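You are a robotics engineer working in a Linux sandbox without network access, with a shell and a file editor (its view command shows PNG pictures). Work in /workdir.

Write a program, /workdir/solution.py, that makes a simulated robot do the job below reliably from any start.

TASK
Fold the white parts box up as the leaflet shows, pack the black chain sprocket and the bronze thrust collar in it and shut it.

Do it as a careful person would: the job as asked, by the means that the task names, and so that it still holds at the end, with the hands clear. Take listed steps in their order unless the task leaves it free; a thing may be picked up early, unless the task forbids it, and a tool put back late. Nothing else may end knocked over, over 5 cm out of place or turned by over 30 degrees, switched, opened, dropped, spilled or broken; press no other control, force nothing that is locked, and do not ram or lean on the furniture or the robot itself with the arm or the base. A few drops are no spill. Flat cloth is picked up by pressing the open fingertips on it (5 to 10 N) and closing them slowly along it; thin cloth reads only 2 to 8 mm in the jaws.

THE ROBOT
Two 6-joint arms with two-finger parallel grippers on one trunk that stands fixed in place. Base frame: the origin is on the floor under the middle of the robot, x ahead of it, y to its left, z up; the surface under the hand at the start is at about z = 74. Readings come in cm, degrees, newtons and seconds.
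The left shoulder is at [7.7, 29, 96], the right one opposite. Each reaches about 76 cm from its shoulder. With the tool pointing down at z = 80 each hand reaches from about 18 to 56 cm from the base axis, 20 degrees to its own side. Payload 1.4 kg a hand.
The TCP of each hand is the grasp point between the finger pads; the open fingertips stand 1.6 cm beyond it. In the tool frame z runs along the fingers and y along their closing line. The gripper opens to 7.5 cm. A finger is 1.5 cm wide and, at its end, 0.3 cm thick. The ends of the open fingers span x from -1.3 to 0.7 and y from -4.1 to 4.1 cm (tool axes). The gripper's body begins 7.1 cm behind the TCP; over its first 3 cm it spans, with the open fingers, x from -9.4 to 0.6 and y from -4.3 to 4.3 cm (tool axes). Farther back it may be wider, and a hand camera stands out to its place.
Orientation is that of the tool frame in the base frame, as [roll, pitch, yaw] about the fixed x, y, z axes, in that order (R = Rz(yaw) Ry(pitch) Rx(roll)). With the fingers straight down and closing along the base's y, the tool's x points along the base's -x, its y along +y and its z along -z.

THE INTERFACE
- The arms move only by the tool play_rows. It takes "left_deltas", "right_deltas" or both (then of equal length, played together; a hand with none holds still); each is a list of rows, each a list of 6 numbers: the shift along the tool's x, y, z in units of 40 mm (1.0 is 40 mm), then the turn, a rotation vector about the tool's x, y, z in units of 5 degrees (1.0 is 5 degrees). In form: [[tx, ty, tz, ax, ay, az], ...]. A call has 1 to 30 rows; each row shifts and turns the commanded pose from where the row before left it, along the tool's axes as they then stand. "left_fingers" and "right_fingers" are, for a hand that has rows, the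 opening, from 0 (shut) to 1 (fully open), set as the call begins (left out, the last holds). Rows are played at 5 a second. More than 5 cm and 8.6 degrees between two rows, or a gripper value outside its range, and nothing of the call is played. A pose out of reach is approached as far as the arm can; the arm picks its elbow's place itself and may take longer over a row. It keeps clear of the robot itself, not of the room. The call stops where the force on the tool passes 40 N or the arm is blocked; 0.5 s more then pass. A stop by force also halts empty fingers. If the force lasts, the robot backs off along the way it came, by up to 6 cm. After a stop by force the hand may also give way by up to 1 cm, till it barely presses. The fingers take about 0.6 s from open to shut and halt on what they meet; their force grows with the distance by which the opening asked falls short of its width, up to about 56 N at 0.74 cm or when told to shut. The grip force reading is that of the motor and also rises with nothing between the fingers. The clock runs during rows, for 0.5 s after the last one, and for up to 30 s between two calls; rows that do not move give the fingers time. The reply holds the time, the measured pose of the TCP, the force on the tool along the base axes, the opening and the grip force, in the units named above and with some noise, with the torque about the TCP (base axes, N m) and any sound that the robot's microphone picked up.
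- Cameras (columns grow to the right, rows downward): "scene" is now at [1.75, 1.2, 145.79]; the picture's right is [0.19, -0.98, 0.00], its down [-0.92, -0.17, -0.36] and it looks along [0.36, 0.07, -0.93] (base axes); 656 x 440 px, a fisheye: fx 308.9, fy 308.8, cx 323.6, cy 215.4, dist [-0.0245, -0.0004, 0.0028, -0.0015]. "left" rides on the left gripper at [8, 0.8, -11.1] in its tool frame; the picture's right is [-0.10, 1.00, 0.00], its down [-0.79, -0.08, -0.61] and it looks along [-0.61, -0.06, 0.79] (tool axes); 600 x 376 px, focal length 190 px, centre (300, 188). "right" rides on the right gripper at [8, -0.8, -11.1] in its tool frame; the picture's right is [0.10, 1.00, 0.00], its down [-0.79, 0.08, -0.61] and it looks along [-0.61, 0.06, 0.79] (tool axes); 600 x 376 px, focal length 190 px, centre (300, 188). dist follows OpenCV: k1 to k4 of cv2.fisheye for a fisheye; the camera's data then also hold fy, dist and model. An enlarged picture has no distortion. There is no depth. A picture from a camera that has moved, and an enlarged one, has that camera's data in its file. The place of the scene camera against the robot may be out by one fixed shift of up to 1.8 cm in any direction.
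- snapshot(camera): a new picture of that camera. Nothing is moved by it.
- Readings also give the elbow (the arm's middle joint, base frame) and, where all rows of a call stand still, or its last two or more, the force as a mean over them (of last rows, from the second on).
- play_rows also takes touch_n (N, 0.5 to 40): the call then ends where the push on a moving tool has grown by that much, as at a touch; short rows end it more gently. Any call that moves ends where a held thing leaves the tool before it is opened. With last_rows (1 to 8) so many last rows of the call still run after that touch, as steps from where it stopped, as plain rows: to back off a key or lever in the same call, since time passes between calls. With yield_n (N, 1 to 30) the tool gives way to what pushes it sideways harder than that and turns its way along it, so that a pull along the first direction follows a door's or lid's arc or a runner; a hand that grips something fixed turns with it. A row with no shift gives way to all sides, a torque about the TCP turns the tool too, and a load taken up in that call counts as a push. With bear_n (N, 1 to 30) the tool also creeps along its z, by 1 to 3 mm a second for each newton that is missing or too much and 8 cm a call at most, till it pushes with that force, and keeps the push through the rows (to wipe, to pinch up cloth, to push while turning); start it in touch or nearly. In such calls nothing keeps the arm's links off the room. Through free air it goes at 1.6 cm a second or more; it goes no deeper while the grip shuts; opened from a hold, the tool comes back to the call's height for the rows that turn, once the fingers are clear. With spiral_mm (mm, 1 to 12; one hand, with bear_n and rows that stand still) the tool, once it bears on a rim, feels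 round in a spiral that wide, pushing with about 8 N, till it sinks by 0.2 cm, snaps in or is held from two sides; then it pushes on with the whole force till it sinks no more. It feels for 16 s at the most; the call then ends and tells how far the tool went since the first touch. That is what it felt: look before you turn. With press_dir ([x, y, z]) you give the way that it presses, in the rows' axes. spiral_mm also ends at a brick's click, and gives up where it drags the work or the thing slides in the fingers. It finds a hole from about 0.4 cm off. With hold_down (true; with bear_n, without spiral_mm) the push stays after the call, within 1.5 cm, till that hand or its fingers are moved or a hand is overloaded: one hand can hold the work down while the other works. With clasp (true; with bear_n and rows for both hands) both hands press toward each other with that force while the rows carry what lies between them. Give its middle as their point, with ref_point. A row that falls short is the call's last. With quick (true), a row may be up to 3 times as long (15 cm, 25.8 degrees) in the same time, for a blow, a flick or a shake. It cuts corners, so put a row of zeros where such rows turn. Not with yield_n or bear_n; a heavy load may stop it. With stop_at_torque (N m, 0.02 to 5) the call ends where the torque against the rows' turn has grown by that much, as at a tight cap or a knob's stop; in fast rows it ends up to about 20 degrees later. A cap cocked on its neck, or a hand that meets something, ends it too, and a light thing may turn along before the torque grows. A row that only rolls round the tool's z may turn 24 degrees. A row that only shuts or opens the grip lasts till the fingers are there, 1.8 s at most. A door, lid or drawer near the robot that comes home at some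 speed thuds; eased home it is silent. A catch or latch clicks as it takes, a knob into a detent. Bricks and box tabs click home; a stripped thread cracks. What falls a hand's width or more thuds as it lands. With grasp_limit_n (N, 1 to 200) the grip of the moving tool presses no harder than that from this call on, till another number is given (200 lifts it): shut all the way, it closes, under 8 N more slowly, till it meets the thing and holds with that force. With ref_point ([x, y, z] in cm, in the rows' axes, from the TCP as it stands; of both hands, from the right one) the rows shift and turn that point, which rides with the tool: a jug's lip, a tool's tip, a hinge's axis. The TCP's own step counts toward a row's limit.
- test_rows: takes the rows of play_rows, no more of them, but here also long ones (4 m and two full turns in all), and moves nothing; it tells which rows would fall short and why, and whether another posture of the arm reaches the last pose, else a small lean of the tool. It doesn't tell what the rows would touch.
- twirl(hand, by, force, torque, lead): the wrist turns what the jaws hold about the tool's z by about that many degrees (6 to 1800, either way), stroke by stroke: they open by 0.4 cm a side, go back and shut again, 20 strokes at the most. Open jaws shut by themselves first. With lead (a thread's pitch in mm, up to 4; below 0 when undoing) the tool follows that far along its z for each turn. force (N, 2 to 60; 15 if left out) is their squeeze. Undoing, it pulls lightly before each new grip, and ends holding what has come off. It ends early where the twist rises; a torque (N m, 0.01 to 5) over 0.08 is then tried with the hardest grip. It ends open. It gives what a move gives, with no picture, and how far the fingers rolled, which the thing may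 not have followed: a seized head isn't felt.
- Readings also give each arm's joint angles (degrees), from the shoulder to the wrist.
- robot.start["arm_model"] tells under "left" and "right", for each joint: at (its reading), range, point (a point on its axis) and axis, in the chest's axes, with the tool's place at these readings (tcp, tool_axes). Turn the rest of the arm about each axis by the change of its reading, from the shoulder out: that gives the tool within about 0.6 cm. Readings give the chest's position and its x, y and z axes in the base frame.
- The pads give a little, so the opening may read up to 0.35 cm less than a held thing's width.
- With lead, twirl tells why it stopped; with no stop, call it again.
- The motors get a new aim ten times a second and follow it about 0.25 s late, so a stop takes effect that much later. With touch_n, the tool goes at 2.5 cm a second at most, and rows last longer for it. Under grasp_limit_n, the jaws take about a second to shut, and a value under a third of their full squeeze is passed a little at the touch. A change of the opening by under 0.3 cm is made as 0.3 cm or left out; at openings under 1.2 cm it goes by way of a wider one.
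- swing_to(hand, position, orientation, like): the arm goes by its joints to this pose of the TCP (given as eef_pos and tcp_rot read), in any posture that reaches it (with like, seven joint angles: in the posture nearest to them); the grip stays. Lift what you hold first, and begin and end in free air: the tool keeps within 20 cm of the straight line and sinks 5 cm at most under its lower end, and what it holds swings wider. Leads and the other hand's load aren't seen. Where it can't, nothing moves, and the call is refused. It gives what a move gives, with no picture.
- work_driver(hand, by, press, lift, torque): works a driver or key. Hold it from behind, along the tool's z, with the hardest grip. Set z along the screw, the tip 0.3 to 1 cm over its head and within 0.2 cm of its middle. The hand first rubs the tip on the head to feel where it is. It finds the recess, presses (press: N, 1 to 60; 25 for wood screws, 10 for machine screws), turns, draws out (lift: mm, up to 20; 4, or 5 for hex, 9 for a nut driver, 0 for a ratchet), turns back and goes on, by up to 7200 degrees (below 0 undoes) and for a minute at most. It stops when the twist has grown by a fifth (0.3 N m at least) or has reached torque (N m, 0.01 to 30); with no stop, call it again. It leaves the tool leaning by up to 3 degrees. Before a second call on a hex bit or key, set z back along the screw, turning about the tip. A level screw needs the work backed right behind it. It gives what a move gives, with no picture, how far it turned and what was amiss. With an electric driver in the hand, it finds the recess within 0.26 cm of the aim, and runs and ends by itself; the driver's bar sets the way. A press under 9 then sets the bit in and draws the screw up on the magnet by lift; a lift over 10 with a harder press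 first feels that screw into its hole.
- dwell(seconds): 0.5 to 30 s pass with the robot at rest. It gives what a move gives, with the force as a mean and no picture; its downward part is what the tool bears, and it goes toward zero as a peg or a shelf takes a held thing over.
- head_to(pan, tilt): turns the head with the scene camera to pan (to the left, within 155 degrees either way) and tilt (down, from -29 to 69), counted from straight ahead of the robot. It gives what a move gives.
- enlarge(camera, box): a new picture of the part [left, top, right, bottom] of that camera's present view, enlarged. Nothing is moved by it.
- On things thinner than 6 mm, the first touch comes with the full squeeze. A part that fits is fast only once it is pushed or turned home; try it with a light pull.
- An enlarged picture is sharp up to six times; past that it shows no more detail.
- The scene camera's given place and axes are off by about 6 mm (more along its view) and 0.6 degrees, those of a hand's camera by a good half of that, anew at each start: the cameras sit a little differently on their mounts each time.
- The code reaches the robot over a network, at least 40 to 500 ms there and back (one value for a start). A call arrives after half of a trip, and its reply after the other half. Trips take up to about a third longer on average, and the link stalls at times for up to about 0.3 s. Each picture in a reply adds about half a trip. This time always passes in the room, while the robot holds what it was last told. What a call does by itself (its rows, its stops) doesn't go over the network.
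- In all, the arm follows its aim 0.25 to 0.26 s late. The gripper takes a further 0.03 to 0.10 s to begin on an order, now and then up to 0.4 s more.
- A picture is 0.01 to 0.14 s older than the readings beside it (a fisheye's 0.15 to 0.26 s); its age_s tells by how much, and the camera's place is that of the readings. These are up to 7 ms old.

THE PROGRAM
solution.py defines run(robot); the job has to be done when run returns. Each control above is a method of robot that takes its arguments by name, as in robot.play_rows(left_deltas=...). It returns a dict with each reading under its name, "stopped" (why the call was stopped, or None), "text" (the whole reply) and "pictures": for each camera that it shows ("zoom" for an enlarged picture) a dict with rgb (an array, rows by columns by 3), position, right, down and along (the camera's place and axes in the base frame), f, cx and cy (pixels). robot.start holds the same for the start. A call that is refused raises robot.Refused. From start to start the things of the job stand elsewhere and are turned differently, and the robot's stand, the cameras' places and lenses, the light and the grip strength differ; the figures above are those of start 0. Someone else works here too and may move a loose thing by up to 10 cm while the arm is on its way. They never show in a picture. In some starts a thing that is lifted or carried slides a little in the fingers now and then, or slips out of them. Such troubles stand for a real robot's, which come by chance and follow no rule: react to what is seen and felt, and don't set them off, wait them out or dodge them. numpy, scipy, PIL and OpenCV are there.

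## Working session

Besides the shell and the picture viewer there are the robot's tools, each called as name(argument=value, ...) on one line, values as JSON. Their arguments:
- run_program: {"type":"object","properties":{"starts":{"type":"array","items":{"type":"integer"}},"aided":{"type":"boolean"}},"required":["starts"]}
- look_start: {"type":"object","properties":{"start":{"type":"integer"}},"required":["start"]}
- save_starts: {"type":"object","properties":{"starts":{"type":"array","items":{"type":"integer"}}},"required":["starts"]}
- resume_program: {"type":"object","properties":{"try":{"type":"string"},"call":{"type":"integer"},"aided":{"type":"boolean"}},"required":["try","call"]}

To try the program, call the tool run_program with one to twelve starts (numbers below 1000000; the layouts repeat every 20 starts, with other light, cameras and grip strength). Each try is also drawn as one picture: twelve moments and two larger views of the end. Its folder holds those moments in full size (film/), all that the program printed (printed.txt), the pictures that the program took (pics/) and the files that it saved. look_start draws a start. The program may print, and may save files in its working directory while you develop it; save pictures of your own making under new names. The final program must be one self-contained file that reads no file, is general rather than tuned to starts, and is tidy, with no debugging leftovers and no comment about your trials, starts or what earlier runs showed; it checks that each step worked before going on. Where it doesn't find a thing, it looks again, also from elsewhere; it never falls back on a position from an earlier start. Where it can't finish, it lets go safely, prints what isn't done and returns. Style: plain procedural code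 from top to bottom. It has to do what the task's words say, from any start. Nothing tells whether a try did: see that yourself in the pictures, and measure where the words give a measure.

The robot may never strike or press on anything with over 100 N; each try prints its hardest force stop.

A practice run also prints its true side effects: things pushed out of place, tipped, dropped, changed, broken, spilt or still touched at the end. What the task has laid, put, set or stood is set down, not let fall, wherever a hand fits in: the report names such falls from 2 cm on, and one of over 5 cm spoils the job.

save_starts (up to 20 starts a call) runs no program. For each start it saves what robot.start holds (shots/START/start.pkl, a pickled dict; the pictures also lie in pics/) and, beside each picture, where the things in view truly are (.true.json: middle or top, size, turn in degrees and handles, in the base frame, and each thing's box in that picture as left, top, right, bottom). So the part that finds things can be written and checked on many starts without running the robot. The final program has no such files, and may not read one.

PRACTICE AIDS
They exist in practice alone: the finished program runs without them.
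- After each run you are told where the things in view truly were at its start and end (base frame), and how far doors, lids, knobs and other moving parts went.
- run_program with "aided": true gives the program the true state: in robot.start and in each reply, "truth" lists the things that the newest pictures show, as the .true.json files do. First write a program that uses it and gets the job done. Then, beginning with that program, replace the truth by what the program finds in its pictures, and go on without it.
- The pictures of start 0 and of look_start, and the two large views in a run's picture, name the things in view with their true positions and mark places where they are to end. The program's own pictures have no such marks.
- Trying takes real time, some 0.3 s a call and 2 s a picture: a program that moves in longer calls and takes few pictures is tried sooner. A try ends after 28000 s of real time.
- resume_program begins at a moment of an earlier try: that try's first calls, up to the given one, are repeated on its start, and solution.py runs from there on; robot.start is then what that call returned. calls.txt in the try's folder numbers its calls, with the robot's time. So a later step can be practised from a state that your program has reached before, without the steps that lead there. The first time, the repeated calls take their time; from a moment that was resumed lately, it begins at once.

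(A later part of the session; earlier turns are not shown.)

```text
truly, at the end (base frame, cm): white parts box middle [36.3, 6.5, 74.2], turned -11.0 degrees; black chain sprocket middle [50.4, -28.1, 74.8], turned -165.0 degrees; white parts box inside top [36.4, 6.6, 74.3], turned -11.0 degrees; bronze thrust collar middle [34.3, -33.5, 74.8], turned -85.0 degrees; white parts box left lid wing middle [31.0, 28.5, 74.2], turned to 0.1 degrees (shut 90.0, open 0.0); white parts box lid flap middle [41.8, 35.7, 74.2], turned to 0.0 degrees (shut 90.0, open 0.0); white parts box lid middle [40.1, 26.4, 74.1], turned to 0.0 degrees (shut 90.0, open 0.0); white parts box left back ear middle [33.0, 14.6, 76.9], turned to 88.7 degrees (shut 90.0, open 0.0); white parts box back wall middle [38.2, 16.7, 74.1], turned to -0.0 degrees (shut 90.0, open 0.0); white parts box right lid wing middle [49.3, 25.0, 74.2], turned to 0.1 degrees (shut 90.0, open 0.0); white parts box right back ear middle [42.4, 12.9, 77.0], turned to 88.5 degrees (shut 90.0, open 0.0); white parts box left side middle [28.8, 7.9, 76.9], turned to 89.6 degrees (shut 90.0, open 0.0); white parts box right side middle [43.9, 5.0, 76.9], turned to 88.7 degrees (shut 90.0, open 0.0); white parts box wall top middle [35.0, -0.8, 79.7], turned to 79.9 degrees (shut 90.0, open 0.0); white parts box left front ear middle [30.3, 0.1, 76.9], turned to 89.6 degrees (shut 90.0, open 0.0); white parts box front wall middle [34.9, -1.1, 76.9], turned to 89.6 degrees (shut 90.0, open 0.0)
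truly, parts that move: white parts box left back ear turns from 90 (shut) to 0 (open) degrees: 0 at the start, 0 to 150.8 on the way, 88.7 at the end; white parts box left side turns from 90 (shut) to 0 (open) degrees: -0 at the start, -0 to 134.1 on the way, 89.6 at the end; white parts box back wall turns from 90 (shut) to 0 (open) degrees: -0 at the start, -1.5 to 3.2 on the way, -0 at the end; white parts box left lid wing turns from 90 (shut) to 0 (open) degrees: 0 at the start, 0 to 0.1 on the way, 0.1 at the end; white parts box lid turns from 90 (shut) to 0 (open) degrees: 0 at the start, -0.1 to 1.6 on the way, 0 at the end; white parts box left front ear turns from 90 (shut) to 0 (open) degrees: -0 at the start, -0 to 146.3 on the way, 89.6 at the end; white parts box front wall turns from 90 (shut) to 0 (open) degrees: -0 at the start, -0.1 to 90.5 on the way, 89.6 at the end; white parts box right back ear turns from 90 (shut) to 0 (open) degrees: 0 at the start, 0 to 151 on the way, 88.5 at the end
the tabs haven't clicked; trying again
the tabs haven't clicked; trying again
821 #409 end front=90 top=80 s-=90 e--=90 e-+=89 s+=89 e++=88 B[36.3, 6.5, 74.2],-11,0
real 821

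start 147: the program ran to its end; ended at 834 s after 439 calls; force stops 1, the hardest at 40 N; side effects: none; picture: runs/114_start147/film.png
truly, at the start (base frame, cm): white parts box middle [43.4, 20.4, 74.1], turned 14.0 degrees; black chain sprocket middle [38.4, -17.7, 74.8], turned -134.0 degrees; white parts box inside top [43.4, 20.6, 74.3], turned 14.0 degrees; bronze thrust collar middle [50.3, -17.9, 74.8], turned -113.0 degrees; white parts box lid flap middle [36.4, 49.4, 74.1], turned to 0.0 degrees (shut 90.0, open 0.0); white parts box lid middle [38.6, 40.2, 74.1], turned to 0.0 degrees (shut 90.0, open 0.0); white parts box left lid wing middle [29.5, 38.3, 74.1], turned to 0.0 degrees (shut 90.0, open 0.0); white parts box right lid wing middle [47.6, 42.7, 74.1], turned to 0.0 degrees (shut 90.0, open 0.0); white parts box back wall middle [40.9, 30.6, 74.1], turned to -0.0 degrees (shut 90.0, open 0.0); white parts box left back ear middle [30.9, 28.0, 74.1], turned to 0.0 degrees (shut 90.0, open 0.0); white parts box right back ear middle [51.1, 32.9, 74.1], turned to 0.0 degrees (shut 90.0, open 0.0); white parts box left side middle [33.3, 18.0, 74.1], turned to -0.0 degrees (shut 90.0, open 0.0); white parts box right side middle [53.5, 22.9, 74.1], turned to -0.0 degrees (shut 90.0, open 0.0)
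truly, at the end (base frame, cm): white parts box middle [35.8, 2.0, 74.2], turned -11.0 degrees; black chain sprocket middle [48.5, -26.6, 74.8], turned -151.0 degrees; white parts box inside top [35.8, 2.2, 74.3], turned -11.0 degrees; bronze thrust collar middle [33.4, -34.0, 74.8], turned -130.0 degrees; white parts box left lid wing middle [30.6, 24.1, 74.2], turned to 0.1 degrees (shut 90.0, open 0.0); white parts box lid flap middle [41.5, 31.2, 74.2], turned to 0.0 degrees (shut 90.0, open 0.0); white parts box lid middle [39.7, 22.0, 74.1], turned to 0.0 degrees (shut 90.0, open 0.0); white parts box left back ear middle [32.6, 10.2, 76.9], turned to 88.3 degrees (shut 90.0, open 0.0); white parts box back wall middle [37.8, 12.3, 74.1], turned to -0.0 degrees (shut 90.0, open 0.0); white parts box right lid wing middle [48.9, 20.5, 74.2], turned to 0.1 degrees (shut 90.0, open 0.0); white parts box wall top middle [34.4, -5.2, 79.7], turned to 80.1 degrees (shut 90.0, open 0.0); white parts box right back ear middle [41.9, 8.3, 77.0], turned to 89.0 degrees (shut 90.0, open 0.0); white parts box front wall middle [34.3, -5.5, 76.9], turned to 89.6 degrees (shut 90.0, open 0.0); white parts box left front ear middle [29.8, -4.3, 76.9], turned to 89.6 degrees (shut 90.0, open 0.0); white parts box inner wall middle [34.5, -4.8, 77.0], turned to 99.0 degrees (shut 90.0, open 0.0); white parts box left side middle [28.3, 3.5, 76.9], turned to 90.7 degrees (shut 90.0, open 0.0)
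truly, parts that move: white parts box lid flap turns from 90 (shut) to 0 (open) degrees: 0 at the start, 0 to 0 on the way, 0 at the end; white parts box lid turns from 90 (shut) to 0 (open) degrees: 0 at the start, -0.3 to 2.6 on the way, 0 at the end; white parts box left lid wing turns from 90 (shut) to 0 (open) degrees: 0 at the start, 0 to 0.1 on the way, 0.1 at the end; white parts box right lid wing turns from 90 (shut) to 0 (open) degrees: 0 at the start, 0 to 0.1 on the way, 0.1 at the end; white parts box back wall turns from 90 (shut) to 0 (open) degrees: -0 at the start, -3.5 to 2.1 on the way, -0 at the end; white parts box left back ear turns from 90 (shut) to 0 (open) degrees: 0 at the start, 0 to 150.5 on the way, 88.3 at the end; white parts box right back ear turns from 90 (shut) to 0 (open) degrees: 0 at the start, -0.2 to 151.7 on the way, 89 at the end; white parts box left side turns from 90 (shut) to 0 (open) degrees: -0 at the start, -0 to 132.3 on the way, 90.7 at the end
the tabs haven't clicked; trying again
the tabs haven't clicked; trying again
834 #439 end front=90 top=80 inner=99 s-=91 e--=90 e-+=88 e++=89 B[35.8, 2.0, 74.2],-11,0
real 860

start 155: the program ran to its end; ended at 832 s after 426 calls; force stops 0; side effects: none; picture: runs/114_start155/film.png
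truly, at the start (base frame, cm): white parts box middle [31.9, 14.1, 74.1], turned 25.0 degrees; black chain sprocket middle [29.8, -11.8, 74.8], turned -180.0 degrees; white parts box inside top [31.8, 14.2, 74.3], turned 25.0 degrees; bronze thrust collar middle [47.4, -9.5, 74.8], turned 122.0 degrees; white parts box right side middle [41.4, 18.4, 74.1], turned to -0.0 degrees (shut 90.0, open 0.0); white parts box back wall middle [27.5, 23.5, 74.1], turned to -0.0 degrees (shut 90.0, open 0.0); white parts box right back ear middle [37.1, 27.7, 74.1], turned to 0.0 degrees (shut 90.0, open 0.0); white parts box front wall middle [36.2, 4.6, 74.1], turned to -0.0 degrees (shut 90.0, open 0.0); white parts box right front ear middle [45.6, 9.1, 74.1], turned to -0.0 degrees (shut 90.0, open 0.0); white parts box left side middle [22.4, 9.7, 74.1], turned to -0.0 degrees (shut 90.0, open 0.0); white parts box left back ear middle [18.2, 19.1, 74.1], turned to 0.0 degrees (shut 90.0, open 0.0); white parts box wall top middle [37.5, 1.8, 74.1], turned to -0.0 degrees (shut 90.0, open 0.0); white parts box lid middle [23.4, 32.5, 74.1], turned to -0.0 degrees (shut 90.0, open 0.0); white parts box right lid wing middle [31.7, 36.7, 74.1], turned to 0.0 degrees (shut 90.0, open 0.0); white parts box inner wall middle [38.8, -1.0, 74.1], turned to -0.0 degrees (shut 90.0, open 0.0); white parts box left front ear middle [26.7, 0.4, 74.1], turned to -0.0 degrees (shut 90.0, open 0.0)
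truly, at the end (base frame, cm): white parts box middle [36.0, 3.7, 74.1], turned -2.0 degrees; black chain sprocket middle [29.1, -32.1, 74.8], turned 136.0 degrees; white parts box inside top [36.0, 3.9, 74.3], turned -2.0 degrees; bronze thrust collar middle [50.4, -25.9, 74.8], turned 101.0 degrees; white parts box lid flap middle [36.9, 33.4, 74.2], turned to 0.0 degrees (shut 90.0, open 0.0); white parts box left lid wing middle [27.3, 24.6, 74.2], turned to 0.1 degrees (shut 90.0, open 0.0); white parts box lid middle [36.6, 24.0, 74.1], turned to -0.0 degrees (shut 90.0, open 0.0); white parts box right lid wing middle [45.9, 24.1, 74.2], turned to 0.1 degrees (shut 90.0, open 0.0); white parts box left back ear middle [31.5, 11.3, 76.9], turned to 88.2 degrees (shut 90.0, open 0.0); white parts box back wall middle [36.3, 14.1, 74.1], turned to 0.0 degrees (shut 90.0, open 0.0); white parts box right back ear middle [41.0, 11.0, 76.9], turned to 86.8 degrees (shut 90.0, open 0.0); white parts box wall top middle [35.7, -3.6, 79.7], turned to 90.3 degrees (shut 90.0, open 0.0); white parts box left side middle [28.3, 4.0, 76.9], turned to 89.7 degrees (shut 90.0, open 0.0); white parts box left front ear middle [31.0, -3.5, 76.9], turned to 89.6 degrees (shut 90.0, open 0.0); white parts box front wall middle [35.7, -4.0, 76.9], turned to 89.5 degrees (shut 90.0, open 0.0); white parts box inner wall middle [35.8, -3.3, 76.9], turned to 89.0 degrees (shut 90.0, open 0.0)
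truly, parts that move: white parts box right side turns from 90 (shut) to 0 (open) degrees: -0 at the start, -0 to 133.8 on the way, 89.2 at the end; white parts box back wall turns from 90 (shut) to 0 (open) degrees: -0 at the start, -4.1 to 1.3 on the way, 0 at the end; white parts box right back ear turns from 90 (shut) to 0 (open) degrees: 0 at the start, 0 to 145.5 on the way, 86.8 at the end; white parts box front wall turns from 90 (shut) to 0 (open) degrees: -0 at the start, -0.1 to 90.5 on the way, 89.5 at the end; white parts box right front ear turns from 90 (shut) to 0 (open) degrees: -0 at the start, -0 to 147.4 on the way, 89.6 at the end; white parts box left side turns from 90 (shut) to 0 (open) degrees: -0 at the start, -0 to 128.2 on the way, 89.7 at the end; white parts box left back ear turns from 90 (shut) to 0 (open) degrees: 0 at the start, 0 to 150.4 on the way, 88.2 at the end; white parts box wall top turns from 90 (shut) to 0 (open) degrees: -0 at the start, -0.3 to 90.4 on the way, 90.3 at the end
the tabs haven't clicked; trying again
the tabs haven't clicked; trying again
831 #426 end front=90 top=90 inner=89 s-=90 e--=90 e-+=88 e++=87 B[36.0, 3.7, 74.1],-2,0
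real 859

start 168: the program ran to its end; ended at 825 s after 406 calls; force stops 0; side effects: none; picture: runs/114_start168/film.png
truly, at the start (base frame, cm): white parts box middle [30.0, 4.0, 74.1], turned 19.0 degrees; black chain sprocket middle [55.1, -3.4, 74.8], turned -4.0 degrees; white parts box inside top [29.9, 4.1, 74.3], turned 19.0 degrees; bronze thrust collar middle [24.6, -20.1, 74.8], turned 82.0 degrees; white parts box back wall middle [26.6, 13.8, 74.1], turned to -0.0 degrees (shut 90.0, open 0.0); white parts box right side middle [39.8, 7.3, 74.1], turned to -0.0 degrees (shut 90.0, open 0.0); white parts box right back ear middle [36.5, 17.0, 74.1], turned to 0.0 degrees (shut 90.0, open 0.0); white parts box inner wall middle [35.4, -11.7, 74.1], turned to -0.0 degrees (shut 90.0, open 0.0); white parts box wall top middle [34.4, -8.8, 74.1], turned to -0.0 degrees (shut 90.0, open 0.0); white parts box left side middle [20.1, 0.6, 74.1], turned to -0.0 degrees (shut 90.0, open 0.0); white parts box front wall middle [33.4, -5.9, 74.1], turned to -0.0 degrees (shut 90.0, open 0.0); white parts box left back ear middle [16.8, 10.3, 74.1], turned to 0.0 degrees (shut 90.0, open 0.0); white parts box right front ear middle [43.1, -2.4, 74.1], turned to -0.0 degrees (shut 90.0, open 0.0); white parts box lid middle [23.4, 23.2, 74.1], turned to -0.0 degrees (shut 90.0, open 0.0); white parts box left front ear middle [23.5, -9.1, 74.1], turned to -0.0 degrees (shut 90.0, open 0.0); white parts box right lid wing middle [32.1, 26.5, 74.1], turned to 0.0 degrees (shut 90.0, open 0.0)
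truly, at the end (base frame, cm): white parts box middle [38.8, 0.1, 74.2], turned 0.0 degrees; black chain sprocket middle [51.0, -26.9, 74.8], turned -29.0 degrees; white parts box inside top [38.8, 0.2, 74.3], turned 0.0 degrees; bronze thrust collar middle [30.3, -32.9, 74.8], turned 46.0 degrees; white parts box lid flap middle [39.1, 29.8, 74.2], turned to 0.0 degrees (shut 90.0, open 0.0); white parts box left lid wing middle [29.7, 20.8, 74.2], turned to 0.0 degrees (shut 90.0, open 0.0); white parts box lid middle [39.0, 20.4, 74.1], turned to 0.0 degrees (shut 90.0, open 0.0); white parts box right lid wing middle [48.3, 20.6, 74.2], turned to 0.0 degrees (shut 90.0, open 0.0); white parts box wall top middle [38.8, -7.3, 79.7], turned to 79.7 degrees (shut 90.0, open 0.0); white parts box left back ear middle [34.2, 7.5, 76.9], turned to 87.8 degrees (shut 90.0, open 0.0); white parts box left front ear middle [34.1, -7.2, 76.9], turned to 89.6 degrees (shut 90.0, open 0.0); box leaflet middle [60.8, 28.9, 87.3], turned -82.0 degrees; white parts box back wall middle [38.9, 10.5, 74.1], turned to -0.0 degrees (shut 90.0, open 0.0); white parts box front wall middle [38.8, -7.6, 76.9], turned to 89.6 degrees (shut 90.0, open 0.0); white parts box inner wall middle [38.8, -6.9, 77.1], turned to 99.5 degrees (shut 90.0, open 0.0); white parts box right front ear middle [43.5, -7.3, 77.0], turned to 89.6 degrees (shut 90.0, open 0.0)
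truly, parts that move: white parts box back wall turns from 90 (shut) to 0 (open) degrees: -0 at the start, -3.3 to 1.7 on the way, -0 at the end; white parts box right side turns from 90 (shut) to 0 (open) degrees: -0 at the start, -0 to 130.3 on the way, 88.7 at the end; white parts box right back ear turns from 90 (shut) to 0 (open) degrees: 0 at the start, 0 to 151.1 on the way, 88.8 at the end; white parts box inner wall turns from 90 (shut) to 0 (open) degrees: -0 at the start, -0 to 132.4 on the way, 99.5 at the end; white parts box wall top turns from 90 (shut) to 0 (open) degrees: -0 at the start, -0.3 to 80.3 on the way, 79.7 at the end; white parts box left side turns from 90 (shut) to 0 (open) degrees: -0 at the start, -0 to 127.9 on the way, 90.5 at the end; white parts box front wall turns from 90 (shut) to 0 (open) degrees: -0 at the start, -0.2 to 90.5 on the way, 89.6 at the end; white parts box left back ear turns from 90 (shut) to 0 (open) degrees: 0 at the start, 0 to 149.5 on the way, 87.8 at the end
the tabs haven't clicked; trying again
the tabs haven't clicked; trying again
825 #406 end front=90 top=80 inner=100 e--=90 e-+=88 e+-=90 B[38.8, 0.1, 74.2],0,0
real 844

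start 157: the program ran to its end; ended at 829 s after 428 calls; force stops 0; side effects: none; picture: runs/114_start157/film.png
truly, at the start (base frame, cm): white parts box middle [30.7, 15.1, 74.1], turned -17.0 degrees; black chain sprocket middle [26.0, -8.8, 74.8], turned 90.0 degrees; white parts box inside top [30.8, 15.3, 74.3], turned -17.0 degrees; bronze thrust collar middle [57.7, -8.1, 74.8], turned 108.0 degrees; white parts box front wall middle [27.6, 5.2, 74.1], turned to -0.0 degrees (shut 90.0, open 0.0); white parts box right side middle [40.7, 12.0, 74.1], turned to -0.0 degrees (shut 90.0, open 0.0); white parts box left side middle [20.8, 18.2, 74.1], turned to -0.0 degrees (shut 90.0, open 0.0); white parts box back wall middle [33.9, 25.0, 74.1], turned to -0.0 degrees (shut 90.0, open 0.0); white parts box wall top middle [26.7, 2.2, 74.1], turned to -0.0 degrees (shut 90.0, open 0.0); white parts box right front ear middle [37.6, 2.2, 74.1], turned to -0.0 degrees (shut 90.0, open 0.0); white parts box left front ear middle [17.7, 8.4, 74.1], turned to -0.0 degrees (shut 90.0, open 0.0); white parts box right back ear middle [43.8, 21.8, 74.1], turned to 0.0 degrees (shut 90.0, open 0.0); white parts box inner wall middle [25.8, -0.7, 74.1], turned to -0.0 degrees (shut 90.0, open 0.0); white parts box left back ear middle [23.9, 28.0, 74.1], turned to 0.0 degrees (shut 90.0, open 0.0); white parts box lid middle [36.9, 34.5, 74.1], turned to 0.0 degrees (shut 90.0, open 0.0); white parts box right lid wing middle [45.8, 32.0, 74.1], turned to 0.0 degrees (shut 90.0, open 0.0)
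truly, at the end (base frame, cm): white parts box middle [40.2, 0.5, 74.2], turned -9.0 degrees; black chain sprocket middle [30.9, -32.4, 74.8], turned 35.0 degrees; white parts box inside top [40.2, 0.6, 74.3], turned -9.0 degrees; bronze thrust collar middle [52.3, -25.1, 74.8], turned 90.0 degrees; white parts box left lid wing middle [34.3, 22.4, 74.2], turned to 0.0 degrees (shut 90.0, open 0.0); white parts box lid flap middle [45.0, 29.8, 74.2], turned to 0.1 degrees (shut 90.0, open 0.0); white parts box lid middle [43.4, 20.5, 74.1], turned to 0.0 degrees (shut 90.0, open 0.0); white parts box left back ear middle [36.8, 8.5, 76.8], turned to 88.3 degrees (shut 90.0, open 0.0); white parts box wall top middle [39.0, -6.8, 79.7], turned to 81.3 degrees (shut 90.0, open 0.0); white parts box left front ear middle [34.4, -6.0, 76.8], turned to 89.6 degrees (shut 90.0, open 0.0); white parts box front wall middle [38.9, -7.1, 76.9], turned to 89.6 degrees (shut 90.0, open 0.0); white parts box back wall middle [41.8, 10.8, 74.2], turned to -0.0 degrees (shut 90.0, open 0.0); white parts box inner wall middle [39.0, -6.4, 77.0], turned to 97.9 degrees (shut 90.0, open 0.0); white parts box right lid wing middle [52.7, 19.3, 74.2], turned to 0.0 degrees (shut 90.0, open 0.0); white parts box right front ear middle [43.7, -7.5, 77.0], turned to 89.6 degrees (shut 90.0, open 0.0); white parts box right back ear middle [46.1, 7.0, 77.0], turned to 88.3 degrees (shut 90.0, open 0.0)
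truly, parts that move: white parts box front wall turns from 90 (shut) to 0 (open) degrees: -0 at the start, -0.2 to 90.5 on the way, 89.6 at the end; white parts box right side turns from 90 (shut) to 0 (open) degrees: -0 at the start, -0 to 127.4 on the way, 88.9 at the end; white parts box left side turns from 90 (shut) to 0 (open) degrees: -0 at the start, -0 to 130.1 on the way, 91.1 at the end; white parts box back wall turns from 90 (shut) to 0 (open) degrees: -0 at the start, -1.3 to 1.9 on the way, -0 at the end; white parts box wall top turns from 90 (shut) to 0 (open) degrees: -0 at the start, -0.3 to 81.9 on the way, 81.3 at the end; white parts box right front ear turns from 90 (shut) to 0 (open) degrees: -0 at the start, -0 to 147.2 on the way, 89.6 at the end; white parts box left front ear turns from 90 (shut) to 0 (open) degrees: -0 at the start, -0 to 146.5 on the way, 89.6 at the end; white parts box right back ear turns from 90 (shut) to 0 (open) degrees: 0 at the start, 0 to 150.8 on the way, 88.3 at the end
the tabs haven't clicked; trying again
the tabs haven't clicked; trying again
828 #428 end front=90 top=81 inner=98 e--=90 e-+=88 e+-=90 e++=88 B[40.2, 0.5, 74.2],-9,0
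real 859

start 151: the program ran to its end; ended at 1073 s after 571 calls; force stops 3, the hardest at 40 N; side effects: none; picture: runs/114_start151/film.png
truly, at the start (base frame, cm): white parts box middle [28.4, 18.3, 74.1], turned -17.0 degrees; black chain sprocket middle [36.8, -6.3, 74.8], turned 120.0 degrees; white parts box inside top [28.4, 18.4, 74.3], turned -17.0 degrees; bronze thrust collar middle [27.3, -12.2, 74.8], turned -147.0 degrees; white parts box right side middle [38.3, 15.2, 74.1], turned to -0.0 degrees (shut 90.0, open 0.0); white parts box right back ear middle [41.4, 25.0, 74.1], turned to 0.0 degrees (shut 90.0, open 0.0); white parts box back wall middle [31.5, 28.2, 74.1], turned to -0.0 degrees (shut 90.0, open 0.0); white parts box right front ear middle [35.2, 5.4, 74.1], turned to -0.0 degrees (shut 90.0, open 0.0); white parts box front wall middle [25.3, 8.3, 74.1], turned to -0.0 degrees (shut 90.0, open 0.0); white parts box left side middle [18.4, 21.4, 74.1], turned to -0.0 degrees (shut 90.0, open 0.0); white parts box wall top middle [24.3, 5.4, 74.1], turned to -0.0 degrees (shut 90.0, open 0.0); white parts box left back ear middle [21.5, 31.2, 74.1], turned to 0.0 degrees (shut 90.0, open 0.0); white parts box right lid wing middle [43.4, 35.2, 74.1], turned to 0.0 degrees (shut 90.0, open 0.0); white parts box lid middle [34.4, 37.7, 74.1], turned to 0.0 degrees (shut 90.0, open 0.0); white parts box inner wall middle [23.4, 2.5, 74.1], turned to -0.0 degrees (shut 90.0, open 0.0); white parts box left lid wing middle [25.7, 40.8, 74.1], turned to 0.0 degrees (shut 90.0, open 0.0)
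truly, at the end (base frame, cm): white parts box middle [38.8, 3.8, 74.2], turned -10.0 degrees; black chain sprocket middle [47.5, -29.1, 74.8], turned 82.0 degrees; white parts box inside top [38.8, 3.9, 74.3], turned -10.0 degrees; bronze thrust collar middle [26.4, -34.0, 74.8], turned 167.0 degrees; white parts box left lid wing middle [33.3, 25.8, 74.2], turned to 0.1 degrees (shut 90.0, open 0.0); white parts box lid flap middle [44.1, 33.0, 74.2], turned to 0.1 degrees (shut 90.0, open 0.0); white parts box lid middle [42.4, 23.8, 74.2], turned to -0.0 degrees (shut 90.0, open 0.0); white parts box left back ear middle [34.9, 12.1, 77.4], turned to 87.3 degrees (shut 90.0, open 0.0); white parts box back wall middle [40.6, 14.0, 74.2], turned to 0.0 degrees (shut 90.0, open 0.0); white parts box inner wall middle [36.5, -8.4, 80.2], turned to 65.3 degrees (shut 90.0, open 0.0); white parts box right lid wing middle [51.6, 22.4, 74.2], turned to 0.1 degrees (shut 90.0, open 0.0); white parts box wall top middle [36.5, -8.6, 77.3], turned to 1.5 degrees (shut 90.0, open 0.0); white parts box left side middle [30.7, 5.2, 76.9], turned to 79.6 degrees (shut 90.0, open 0.0); white parts box right back ear middle [45.2, 10.1, 77.3], turned to 88.0 degrees (shut 90.0, open 0.0); white parts box front wall middle [37.0, -6.1, 75.6], turned to 32.6 degrees (shut 90.0, open 0.0); white parts box left front ear middle [32.2, -2.7, 77.4], turned to 86.0 degrees (shut 90.0, open 0.0)
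truly, parts that move: white parts box right side turns from 90 (shut) to 0 (open) degrees: -0 at the start, -0 to 136 on the way, 80.5 at the end; white parts box right back ear turns from 90 (shut) to 0 (open) degrees: 0 at the start, -2.9 to 149.8 on the way, 88 at the end; white parts box back wall turns from 90 (shut) to 0 (open) degrees: -0 at the start, -2.6 to 1.5 on the way, 0 at the end; white parts box right front ear turns from 90 (shut) to 0 (open) degrees: -0 at the start, -2.9 to 146.8 on the way, 85.9 at the end; white parts box front wall turns from 90 (shut) to 0 (open) degrees: -0 at the start, -0.2 to 67.2 on the way, 32.6 at the end; white parts box left side turns from 90 (shut) to 0 (open) degrees: -0 at the start, -0 to 134.6 on the way, 79.6 at the end; white parts box wall top turns from 90 (shut) to 0 (open) degrees: -0 at the start, -4.8 to 13.1 on the way, 1.5 at the end; white parts box left back ear turns from 90 (shut) to 0 (open) degrees: 0 at the start, -0.7 to 148.8 on the way, 87.3 at the end
the tabs haven't clicked; trying again
the tabs haven't clicked; trying again
the tabs haven't clicked; trying again
the tabs haven't clicked; trying again
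the tabs haven't clicked; trying again
FAILED the tabs haven't clicked
1073 #571 end front=33 inner=65 s-=80 e--=86 e-+=87 e++=88 B[38.8, 3.8, 74.2],-10,0
real 1108

start 144: the program ran to its end; ended at 925 s after 414 calls; force stops 0; side effects: none; picture: runs/114_start144/film.png
truly, at the start (base frame, cm): white parts box middle [31.2, 20.7, 74.1], turned -15.0 degrees; black chain sprocket middle [46.9, -11.2, 74.8], turned -50.0 degrees; white parts box inside top [31.3, 20.9, 74.3], turned -15.0 degrees; bronze thrust collar middle [56.2, 1.5, 74.8], turned -129.0 degrees; white parts box right side middle [41.3, 18.1, 74.1], turned to -0.0 degrees (shut 90.0, open 0.0); white parts box back wall middle [33.9, 30.8, 74.1], turned to -0.0 degrees (shut 90.0, open 0.0); white parts box front wall middle [28.6, 10.7, 74.1], turned to -0.0 degrees (shut 90.0, open 0.0); white parts box right back ear middle [43.9, 28.0, 74.1], turned to 0.0 degrees (shut 90.0, open 0.0); white parts box left side middle [21.2, 23.4, 74.1], turned to -0.0 degrees (shut 90.0, open 0.0); white parts box right front ear middle [38.7, 8.2, 74.1], turned to -0.0 degrees (shut 90.0, open 0.0); white parts box wall top middle [27.8, 7.7, 74.1], turned to -0.0 degrees (shut 90.0, open 0.0); white parts box left back ear middle [23.8, 33.3, 74.1], turned to 0.0 degrees (shut 90.0, open 0.0); white parts box left front ear middle [18.6, 13.5, 74.1], turned to -0.0 degrees (shut 90.0, open 0.0); white parts box inner wall middle [27.0, 4.7, 74.1], turned to -0.0 degrees (shut 90.0, open 0.0); white parts box lid middle [36.4, 40.4, 74.1], turned to 0.0 degrees (shut 90.0, open 0.0); white parts box right lid wing middle [45.5, 38.3, 74.1], turned to 0.0 degrees (shut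 90.0, open 0.0)
truly, at the end (base frame, cm): white parts box middle [33.8, 6.5, 74.2], turned -2.0 degrees; black chain sprocket middle [34.5, -23.1, 74.8], turned -61.0 degrees; white parts box inside top [33.8, 6.7, 74.3], turned -2.0 degrees; bronze thrust collar middle [48.1, -15.8, 74.8], turned -143.0 degrees; white parts box lid flap middle [34.8, 36.3, 74.2], turned to 0.1 degrees (shut 90.0, open 0.0); white parts box left lid wing middle [25.2, 27.5, 74.2], turned to 0.2 degrees (shut 90.0, open 0.0); white parts box lid middle [34.4, 26.8, 74.1], turned to -0.0 degrees (shut 90.0, open 0.0); white parts box right lid wing middle [43.8, 26.8, 74.2], turned to 0.0 degrees (shut 90.0, open 0.0); white parts box left back ear middle [29.3, 14.1, 76.9], turned to 88.8 degrees (shut 90.0, open 0.0); white parts box back wall middle [34.1, 16.9, 74.2], turned to -0.0 degrees (shut 90.0, open 0.0); white parts box right back ear middle [38.8, 13.9, 77.0], turned to 86.3 degrees (shut 90.0, open 0.0); white parts box left side middle [26.2, 6.8, 76.9], turned to 90.9 degrees (shut 90.0, open 0.0); box leaflet middle [63.5, 42.5, 87.3], turned -89.0 degrees; white parts box right side middle [41.5, 6.3, 76.9], turned to 88.7 degrees (shut 90.0, open 0.0); white parts box wall top middle [33.5, -0.8, 79.7], turned to 79.5 degrees (shut 90.0, open 0.0); white parts box front wall middle [33.5, -1.2, 76.9], turned to 89.6 degrees (shut 90.0, open 0.0)
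truly, parts that move: white parts box right side turns from 90 (shut) to 0 (open) degrees: -0 at the start, -0 to 132.8 on the way, 88.7 at the end; white parts box back wall turns from 90 (shut) to 0 (open) degrees: -0 at the start, -3.2 to 0.9 on the way, -0 at the end; white parts box front wall turns from 90 (shut) to 0 (open) degrees: -0 at the start, -0.1 to 90.5 on the way, 89.6 at the end; white parts box right back ear turns from 90 (shut) to 0 (open) degrees: 0 at the start, 0 to 146.7 on the way, 86.3 at the end; white parts box left side turns from 90 (shut) to 0 (open) degrees: -0 at the start, -0 to 134.1 on the way, 90.9 at the end; white parts box right front ear turns from 90 (shut) to 0 (open) degrees: -0 at the start, -0 to 147.1 on the way, 89.6 at the end; white parts box wall top turns from 90 (shut) to 0 (open) degrees: -0 at the start, -0.3 to 79.7 on the way, 79.5 at the end; white parts box left back ear turns from 90 (shut) to 0 (open) degrees: 0 at the start, 0 to 150.8 on the way, 88.8 at the end
the tabs haven't clicked; trying again
the tabs haven't clicked; trying again
924 #414 end front=90 top=80 s-=91 e-+=89 s+=89 e++=86 B[33.8, 6.5, 74.2],-2,0
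real 905

start 150: the program ran to its end; ended at 854 s after 404 calls; force stops 0; side effects: none; picture: runs/114_start150/film.png
truly, at the start (base frame, cm): white parts box middle [40.4, 20.8, 74.1], turned 7.0 degrees; black chain sprocket middle [46.7, -24.2, 74.8], turned 79.0 degrees; white parts box inside top [40.4, 21.0, 74.3], turned 7.0 degrees; bronze thrust collar middle [60.4, -11.3, 74.8], turned -62.0 degrees; white parts box left side middle [30.1, 19.5, 74.1], turned to -0.0 degrees (shut 90.0, open 0.0); white parts box left back ear middle [28.8, 29.7, 74.1], turned to 0.0 degrees (shut 90.0, open 0.0); white parts box back wall middle [39.1, 31.2, 74.1], turned to -0.0 degrees (shut 90.0, open 0.0); white parts box left front ear middle [31.4, 9.3, 74.1], turned to -0.0 degrees (shut 90.0, open 0.0); white parts box front wall middle [41.7, 10.5, 74.1], turned to -0.0 degrees (shut 90.0, open 0.0); white parts box wall top middle [42.1, 7.4, 74.1], turned to -0.0 degrees (shut 90.0, open 0.0); white parts box right side middle [50.8, 22.1, 74.1], turned to -0.0 degrees (shut 90.0, open 0.0); white parts box left lid wing middle [28.6, 40.1, 74.1], turned to 0.0 degrees (shut 90.0, open 0.0); white parts box right back ear middle [49.5, 32.3, 74.1], turned to 0.0 degrees (shut 90.0, open 0.0); white parts box inner wall middle [42.5, 4.4, 74.1], turned to -0.0 degrees (shut 90.0, open 0.0); white parts box lid middle [37.9, 41.0, 74.1], turned to 0.0 degrees (shut 90.0, open 0.0); white parts box right front ear middle [52.0, 11.9, 74.1], turned to -0.0 degrees (shut 90.0, open 0.0)
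truly, at the end (base frame, cm): white parts box middle [37.0, 3.0, 74.2], turned -3.0 degrees; black chain sprocket middle [41.8, -32.3, 74.8], turned 69.0 degrees; white parts box inside top [37.1, 3.2, 74.3], turned -3.0 degrees; bronze thrust collar middle [32.0, -32.8, 74.8], turned -84.0 degrees; white parts box lid flap middle [38.8, 32.7, 74.2], turned to 0.0 degrees (shut 90.0, open 0.0); white parts box left lid wing middle [29.0, 24.2, 74.2], turned to 0.1 degrees (shut 90.0, open 0.0); white parts box lid middle [38.2, 23.3, 74.1], turned to -0.0 degrees (shut 90.0, open 0.0); white parts box left back ear middle [32.8, 10.7, 76.9], turned to 88.6 degrees (shut 90.0, open 0.0); white parts box right lid wing middle [47.5, 23.1, 74.2], turned to 0.2 degrees (shut 90.0, open 0.0); white parts box back wall middle [37.7, 13.4, 74.2], turned to -0.0 degrees (shut 90.0, open 0.0); white parts box right back ear middle [42.2, 10.1, 76.9], turned to 88.6 degrees (shut 90.0, open 0.0); white parts box wall top middle [36.6, -4.3, 79.7], turned to 83.2 degrees (shut 90.0, open 0.0); white parts box left front ear middle [31.9, -4.0, 76.9], turned to 89.6 degrees (shut 90.0, open 0.0); white parts box front wall middle [36.6, -4.6, 76.9], turned to 89.5 degrees (shut 90.0, open 0.0); white parts box left side middle [29.4, 3.5, 76.9], turned to 89.9 degrees (shut 90.0, open 0.0); white parts box inner wall middle [36.6, -3.9, 77.0], turned to 96.0 degrees (shut 90.0, open 0.0)
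truly, parts that move: white parts box left side turns from 90 (shut) to 0 (open) degrees: -0 at the start, -0 to 128 on the way, 89.9 at the end; white parts box left back ear turns from 90 (shut) to 0 (open) degrees: 0 at the start, 0 to 150.5 on the way, 88.6 at the end; white parts box back wall turns from 90 (shut) to 0 (open) degrees: -0 at the start, -1.9 to 1.8 on the way, -0 at the end; white parts box left front ear turns from 90 (shut) to 0 (open) degrees: -0 at the start, -0 to 145.5 on the way, 89.6 at the end; white parts box front wall turns from 90 (shut) to 0 (open) degrees: -0 at the start, -0.2 to 90.5 on the way, 89.5 at the end; white parts box wall top turns from 90 (shut) to 0 (open) degrees: -0 at the start, -0.4 to 84.5 on the way, 83.2 at the end; white parts box right side turns from 90 (shut) to 0 (open) degrees: -0 at the start, -0 to 135.7 on the way, 89.4 at the end; white parts box left lid wing turns from 90 (shut) to 0 (open) degrees: 0 at the start, 0 to 0.1 on the way, 0.1 at the end
the tabs haven't clicked; trying again
the tabs haven't clicked; trying again
853 #404 end front=90 top=83 inner=96 s-=90 e--=90 e-+=89 e++=89 B[37.0, 3.0, 74.2],-3,0
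real 864

start 152: the program ran to its end; ended at 922 s after 411 calls; force stops 2, the hardest at 40 N; side effects: none; picture: runs/114_start152/film.png
truly, at the start (base frame, cm): white parts box middle [40.9, 16.2, 74.1], turned -27.0 degrees; black chain sprocket middle [37.1, -7.8, 74.8], turned 108.0 degrees; white parts box inside top [40.9, 16.4, 74.3], turned -27.0 degrees; bronze thrust collar middle [54.0, -16.6, 74.8], turned -32.0 degrees; white parts box left front ear middle [26.9, 11.8, 74.1], turned to -0.0 degrees (shut 90.0, open 0.0); white parts box left side middle [31.6, 20.9, 74.1], turned to -0.0 degrees (shut 90.0, open 0.0); white parts box front wall middle [36.1, 6.9, 74.1], turned to -0.0 degrees (shut 90.0, open 0.0); white parts box wall top middle [34.7, 4.2, 74.1], turned to -0.0 degrees (shut 90.0, open 0.0); white parts box inner wall middle [33.3, 1.5, 74.1], turned to -0.0 degrees (shut 90.0, open 0.0); white parts box left back ear middle [36.3, 30.1, 74.1], turned to 0.0 degrees (shut 90.0, open 0.0); white parts box right front ear middle [45.4, 2.3, 74.1], turned to -0.0 degrees (shut 90.0, open 0.0); white parts box back wall middle [45.6, 25.5, 74.1], turned to -0.0 degrees (shut 90.0, open 0.0); white parts box right side middle [50.1, 11.5, 74.1], turned to -0.0 degrees (shut 90.0, open 0.0); white parts box right back ear middle [54.8, 20.6, 74.1], turned to 0.0 degrees (shut 90.0, open 0.0); white parts box left lid wing middle [42.0, 38.8, 74.1], turned to 0.0 degrees (shut 90.0, open 0.0); white parts box lid middle [50.1, 34.3, 74.1], turned to 0.0 degrees (shut 90.0, open 0.0)
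truly, at the end (base frame, cm): white parts box middle [38.7, -2.7, 74.2], turned -1.0 degrees; black chain sprocket middle [30.6, -32.9, 74.8], turned 66.0 degrees; white parts box inside top [38.7, -2.5, 74.3], turned -1.0 degrees; bronze thrust collar middle [40.7, -32.3, 74.8], turned -52.0 degrees; white parts box lid flap middle [39.4, 27.1, 74.2], turned to 0.0 degrees (shut 90.0, open 0.0); white parts box left lid wing middle [29.9, 18.2, 74.2], turned to 0.1 degrees (shut 90.0, open 0.0); white parts box lid middle [39.1, 17.7, 74.1], turned to 0.0 degrees (shut 90.0, open 0.0); white parts box wall top middle [38.5, -10.0, 79.7], turned to 83.4 degrees (shut 90.0, open 0.0); white parts box left front ear middle [33.9, -9.9, 76.9], turned to 89.6 degrees (shut 90.0, open 0.0); white parts box front wall middle [38.5, -10.3, 76.9], turned to 89.5 degrees (shut 90.0, open 0.0); white parts box inner wall middle [38.6, -9.6, 77.0], turned to 95.8 degrees (shut 90.0, open 0.0); white parts box right lid wing middle [48.5, 17.8, 74.2], turned to 0.1 degrees (shut 90.0, open 0.0); white parts box right front ear middle [43.3, -10.1, 76.9], turned to 89.6 degrees (shut 90.0, open 0.0); white parts box left back ear middle [34.2, 4.8, 76.9], turned to 88.4 degrees (shut 90.0, open 0.0); white parts box back wall middle [38.9, 7.8, 74.1], turned to -0.0 degrees (shut 90.0, open 0.0); white parts box left side middle [31.1, -2.5, 76.9], turned to 90.3 degrees (shut 90.0, open 0.0)
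truly, parts that move: white parts box left front ear turns from 90 (shut) to 0 (open) degrees: -0 at the start, -0 to 146.3 on the way, 89.6 at the end; white parts box left side turns from 90 (shut) to 0 (open) degrees: -0 at the start, -0 to 132 on the way, 90.3 at the end; white parts box front wall turns from 90 (shut) to 0 (open) degrees: -0 at the start, -0.1 to 90.5 on the way, 89.5 at the end; white parts box wall top turns from 90 (shut) to 0 (open) degrees: -0 at the start, -0.3 to 84.8 on the way, 83.4 at the end; white parts box inner wall turns from 90 (shut) to 0 (open) degrees: -0 at the start, -0 to 135.9 on the way, 95.8 at the end; white parts box left back ear turns from 90 (shut) to 0 (open) degrees: 0 at the start, 0 to 150.2 on the way, 88.4 at the end; white parts box right front ear turns from 90 (shut) to 0 (open) degrees: -0 at the start, -0 to 146.6 on the way, 89.6 at the end; white parts box back wall turns from 90 (shut) to 0 (open) degrees: -0 at the start, -2.4 to 1.6 on the way, -0 at the end
the left hand stopped short: stopped in row 2 (left hand): the force on the tool passed its limit at 40 N (the readings are from after the stop); the commanded pose is now the measured one; trying again
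the tabs haven't clicked; trying again
the tabs haven't clicked; trying again
921 #411 end front=90 top=83 inner=96 s-=90 e--=90 e-+=88 e+-=90 B[38.7, -2.7, 74.2],-1,0
real 893

start 161: the program ran to its end; ended at 946 s after 450 calls; force stops 0; side effects: none; picture: runs/114_start161/film.png
truly, at the start (base frame, cm): white parts box middle [43.1, 10.2, 74.1], turned 0.0 degrees; black chain sprocket middle [53.2, -16.7, 74.8], turned -79.0 degrees; white parts box inside top [43.1, 10.4, 74.3], turned 0.0 degrees; bronze thrust collar middle [38.2, -13.8, 74.8], turned 54.0 degrees; white parts box lid flap middle [43.3, 40.0, 74.1], turned to 0.0 degrees (shut 90.0, open 0.0); white parts box left lid wing middle [33.9, 30.9, 74.1], turned to 0.0 degrees (shut 90.0, open 0.0); white parts box lid middle [43.2, 30.5, 74.1], turned to 0.0 degrees (shut 90.0, open 0.0); white parts box right lid wing middle [52.5, 30.8, 74.1], turned to 0.0 degrees (shut 90.0, open 0.0); white parts box left back ear middle [32.8, 20.5, 74.1], turned to 0.0 degrees (shut 90.0, open 0.0); white parts box back wall middle [43.2, 20.6, 74.1], turned to -0.0 degrees (shut 90.0, open 0.0); white parts box right back ear middle [53.6, 20.4, 74.1], turned to 0.0 degrees (shut 90.0, open 0.0)
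truly, at the end (base frame, cm): white parts box middle [35.4, 2.4, 74.1], turned -6.0 degrees; black chain sprocket middle [49.4, -34.3, 74.8], turned -99.0 degrees; white parts box inside top [35.4, 2.6, 74.3], turned -6.0 degrees; bronze thrust collar middle [39.9, -33.8, 74.8], turned 25.0 degrees; white parts box lid flap middle [38.4, 32.0, 74.2], turned to 0.0 degrees (shut 90.0, open 0.0); white parts box left lid wing middle [28.2, 23.9, 74.2], turned to 0.1 degrees (shut 90.0, open 0.0); white parts box lid middle [37.4, 22.7, 74.1], turned to -0.0 degrees (shut 90.0, open 0.0); white parts box left back ear middle [31.5, 10.3, 76.9], turned to 88.6 degrees (shut 90.0, open 0.0); white parts box right lid wing middle [46.7, 22.1, 74.2], turned to 0.1 degrees (shut 90.0, open 0.0); white parts box back wall middle [36.5, 12.8, 74.1], turned to -0.0 degrees (shut 90.0, open 0.0); white parts box right back ear middle [40.9, 9.3, 77.0], turned to 88.0 degrees (shut 90.0, open 0.0); white parts box wall top middle [34.7, -4.9, 79.7], turned to 80.0 degrees (shut 90.0, open 0.0); white parts box front wall middle [34.7, -5.2, 76.9], turned to 89.6 degrees (shut 90.0, open 0.0); white parts box left front ear middle [30.0, -4.4, 76.9], turned to 89.6 degrees (shut 90.0, open 0.0); white parts box left side middle [27.9, 3.2, 76.9], turned to 90.9 degrees (shut 90.0, open 0.0); white parts box inner wall middle [34.7, -4.5, 77.0], turned to 99.1 degrees (shut 90.0, open 0.0)
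truly, parts that move: white parts box lid flap turns from 90 (shut) to 0 (open) degrees: 0 at the start, 0 to 0 on the way, 0 at the end; white parts box left lid wing turns from 90 (shut) to 0 (open) degrees: 0 at the start, 0 to 0.1 on the way, 0.1 at the end; white parts box lid turns from 90 (shut) to 0 (open) degrees: 0 at the start, -0.3 to 2.2 on the way, -0 at the end; white parts box right lid wing turns from 90 (shut) to 0 (open) degrees: 0 at the start, 0 to 0.1 on the way, 0.1 at the end; white parts box left back ear turns from 90 (shut) to 0 (open) degrees: 0 at the start, 0 to 150.6 on the way, 88.6 at the end; white parts box back wall turns from 90 (shut) to 0 (open) degrees: -0 at the start, -3 to 2.6 on the way, -0 at the end; white parts box right back ear turns from 90 (shut) to 0 (open) degrees: 0 at the start, 0 to 149.6 on the way, 88 at the end; white parts box left side turns from 90 (shut) to 0 (open) degrees: -0 at the start, -0 to 132.1 on the way, 90.9 at the end
the part isn't in the fingers; trying again
the tabs haven't clicked; trying again
the tabs haven't clicked; trying again
946 #450 end front=90 top=80 inner=99 s-=91 e--=90 e-+=89 e++=88 B[35.4, 2.4, 74.1],-6,0
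real 925
```

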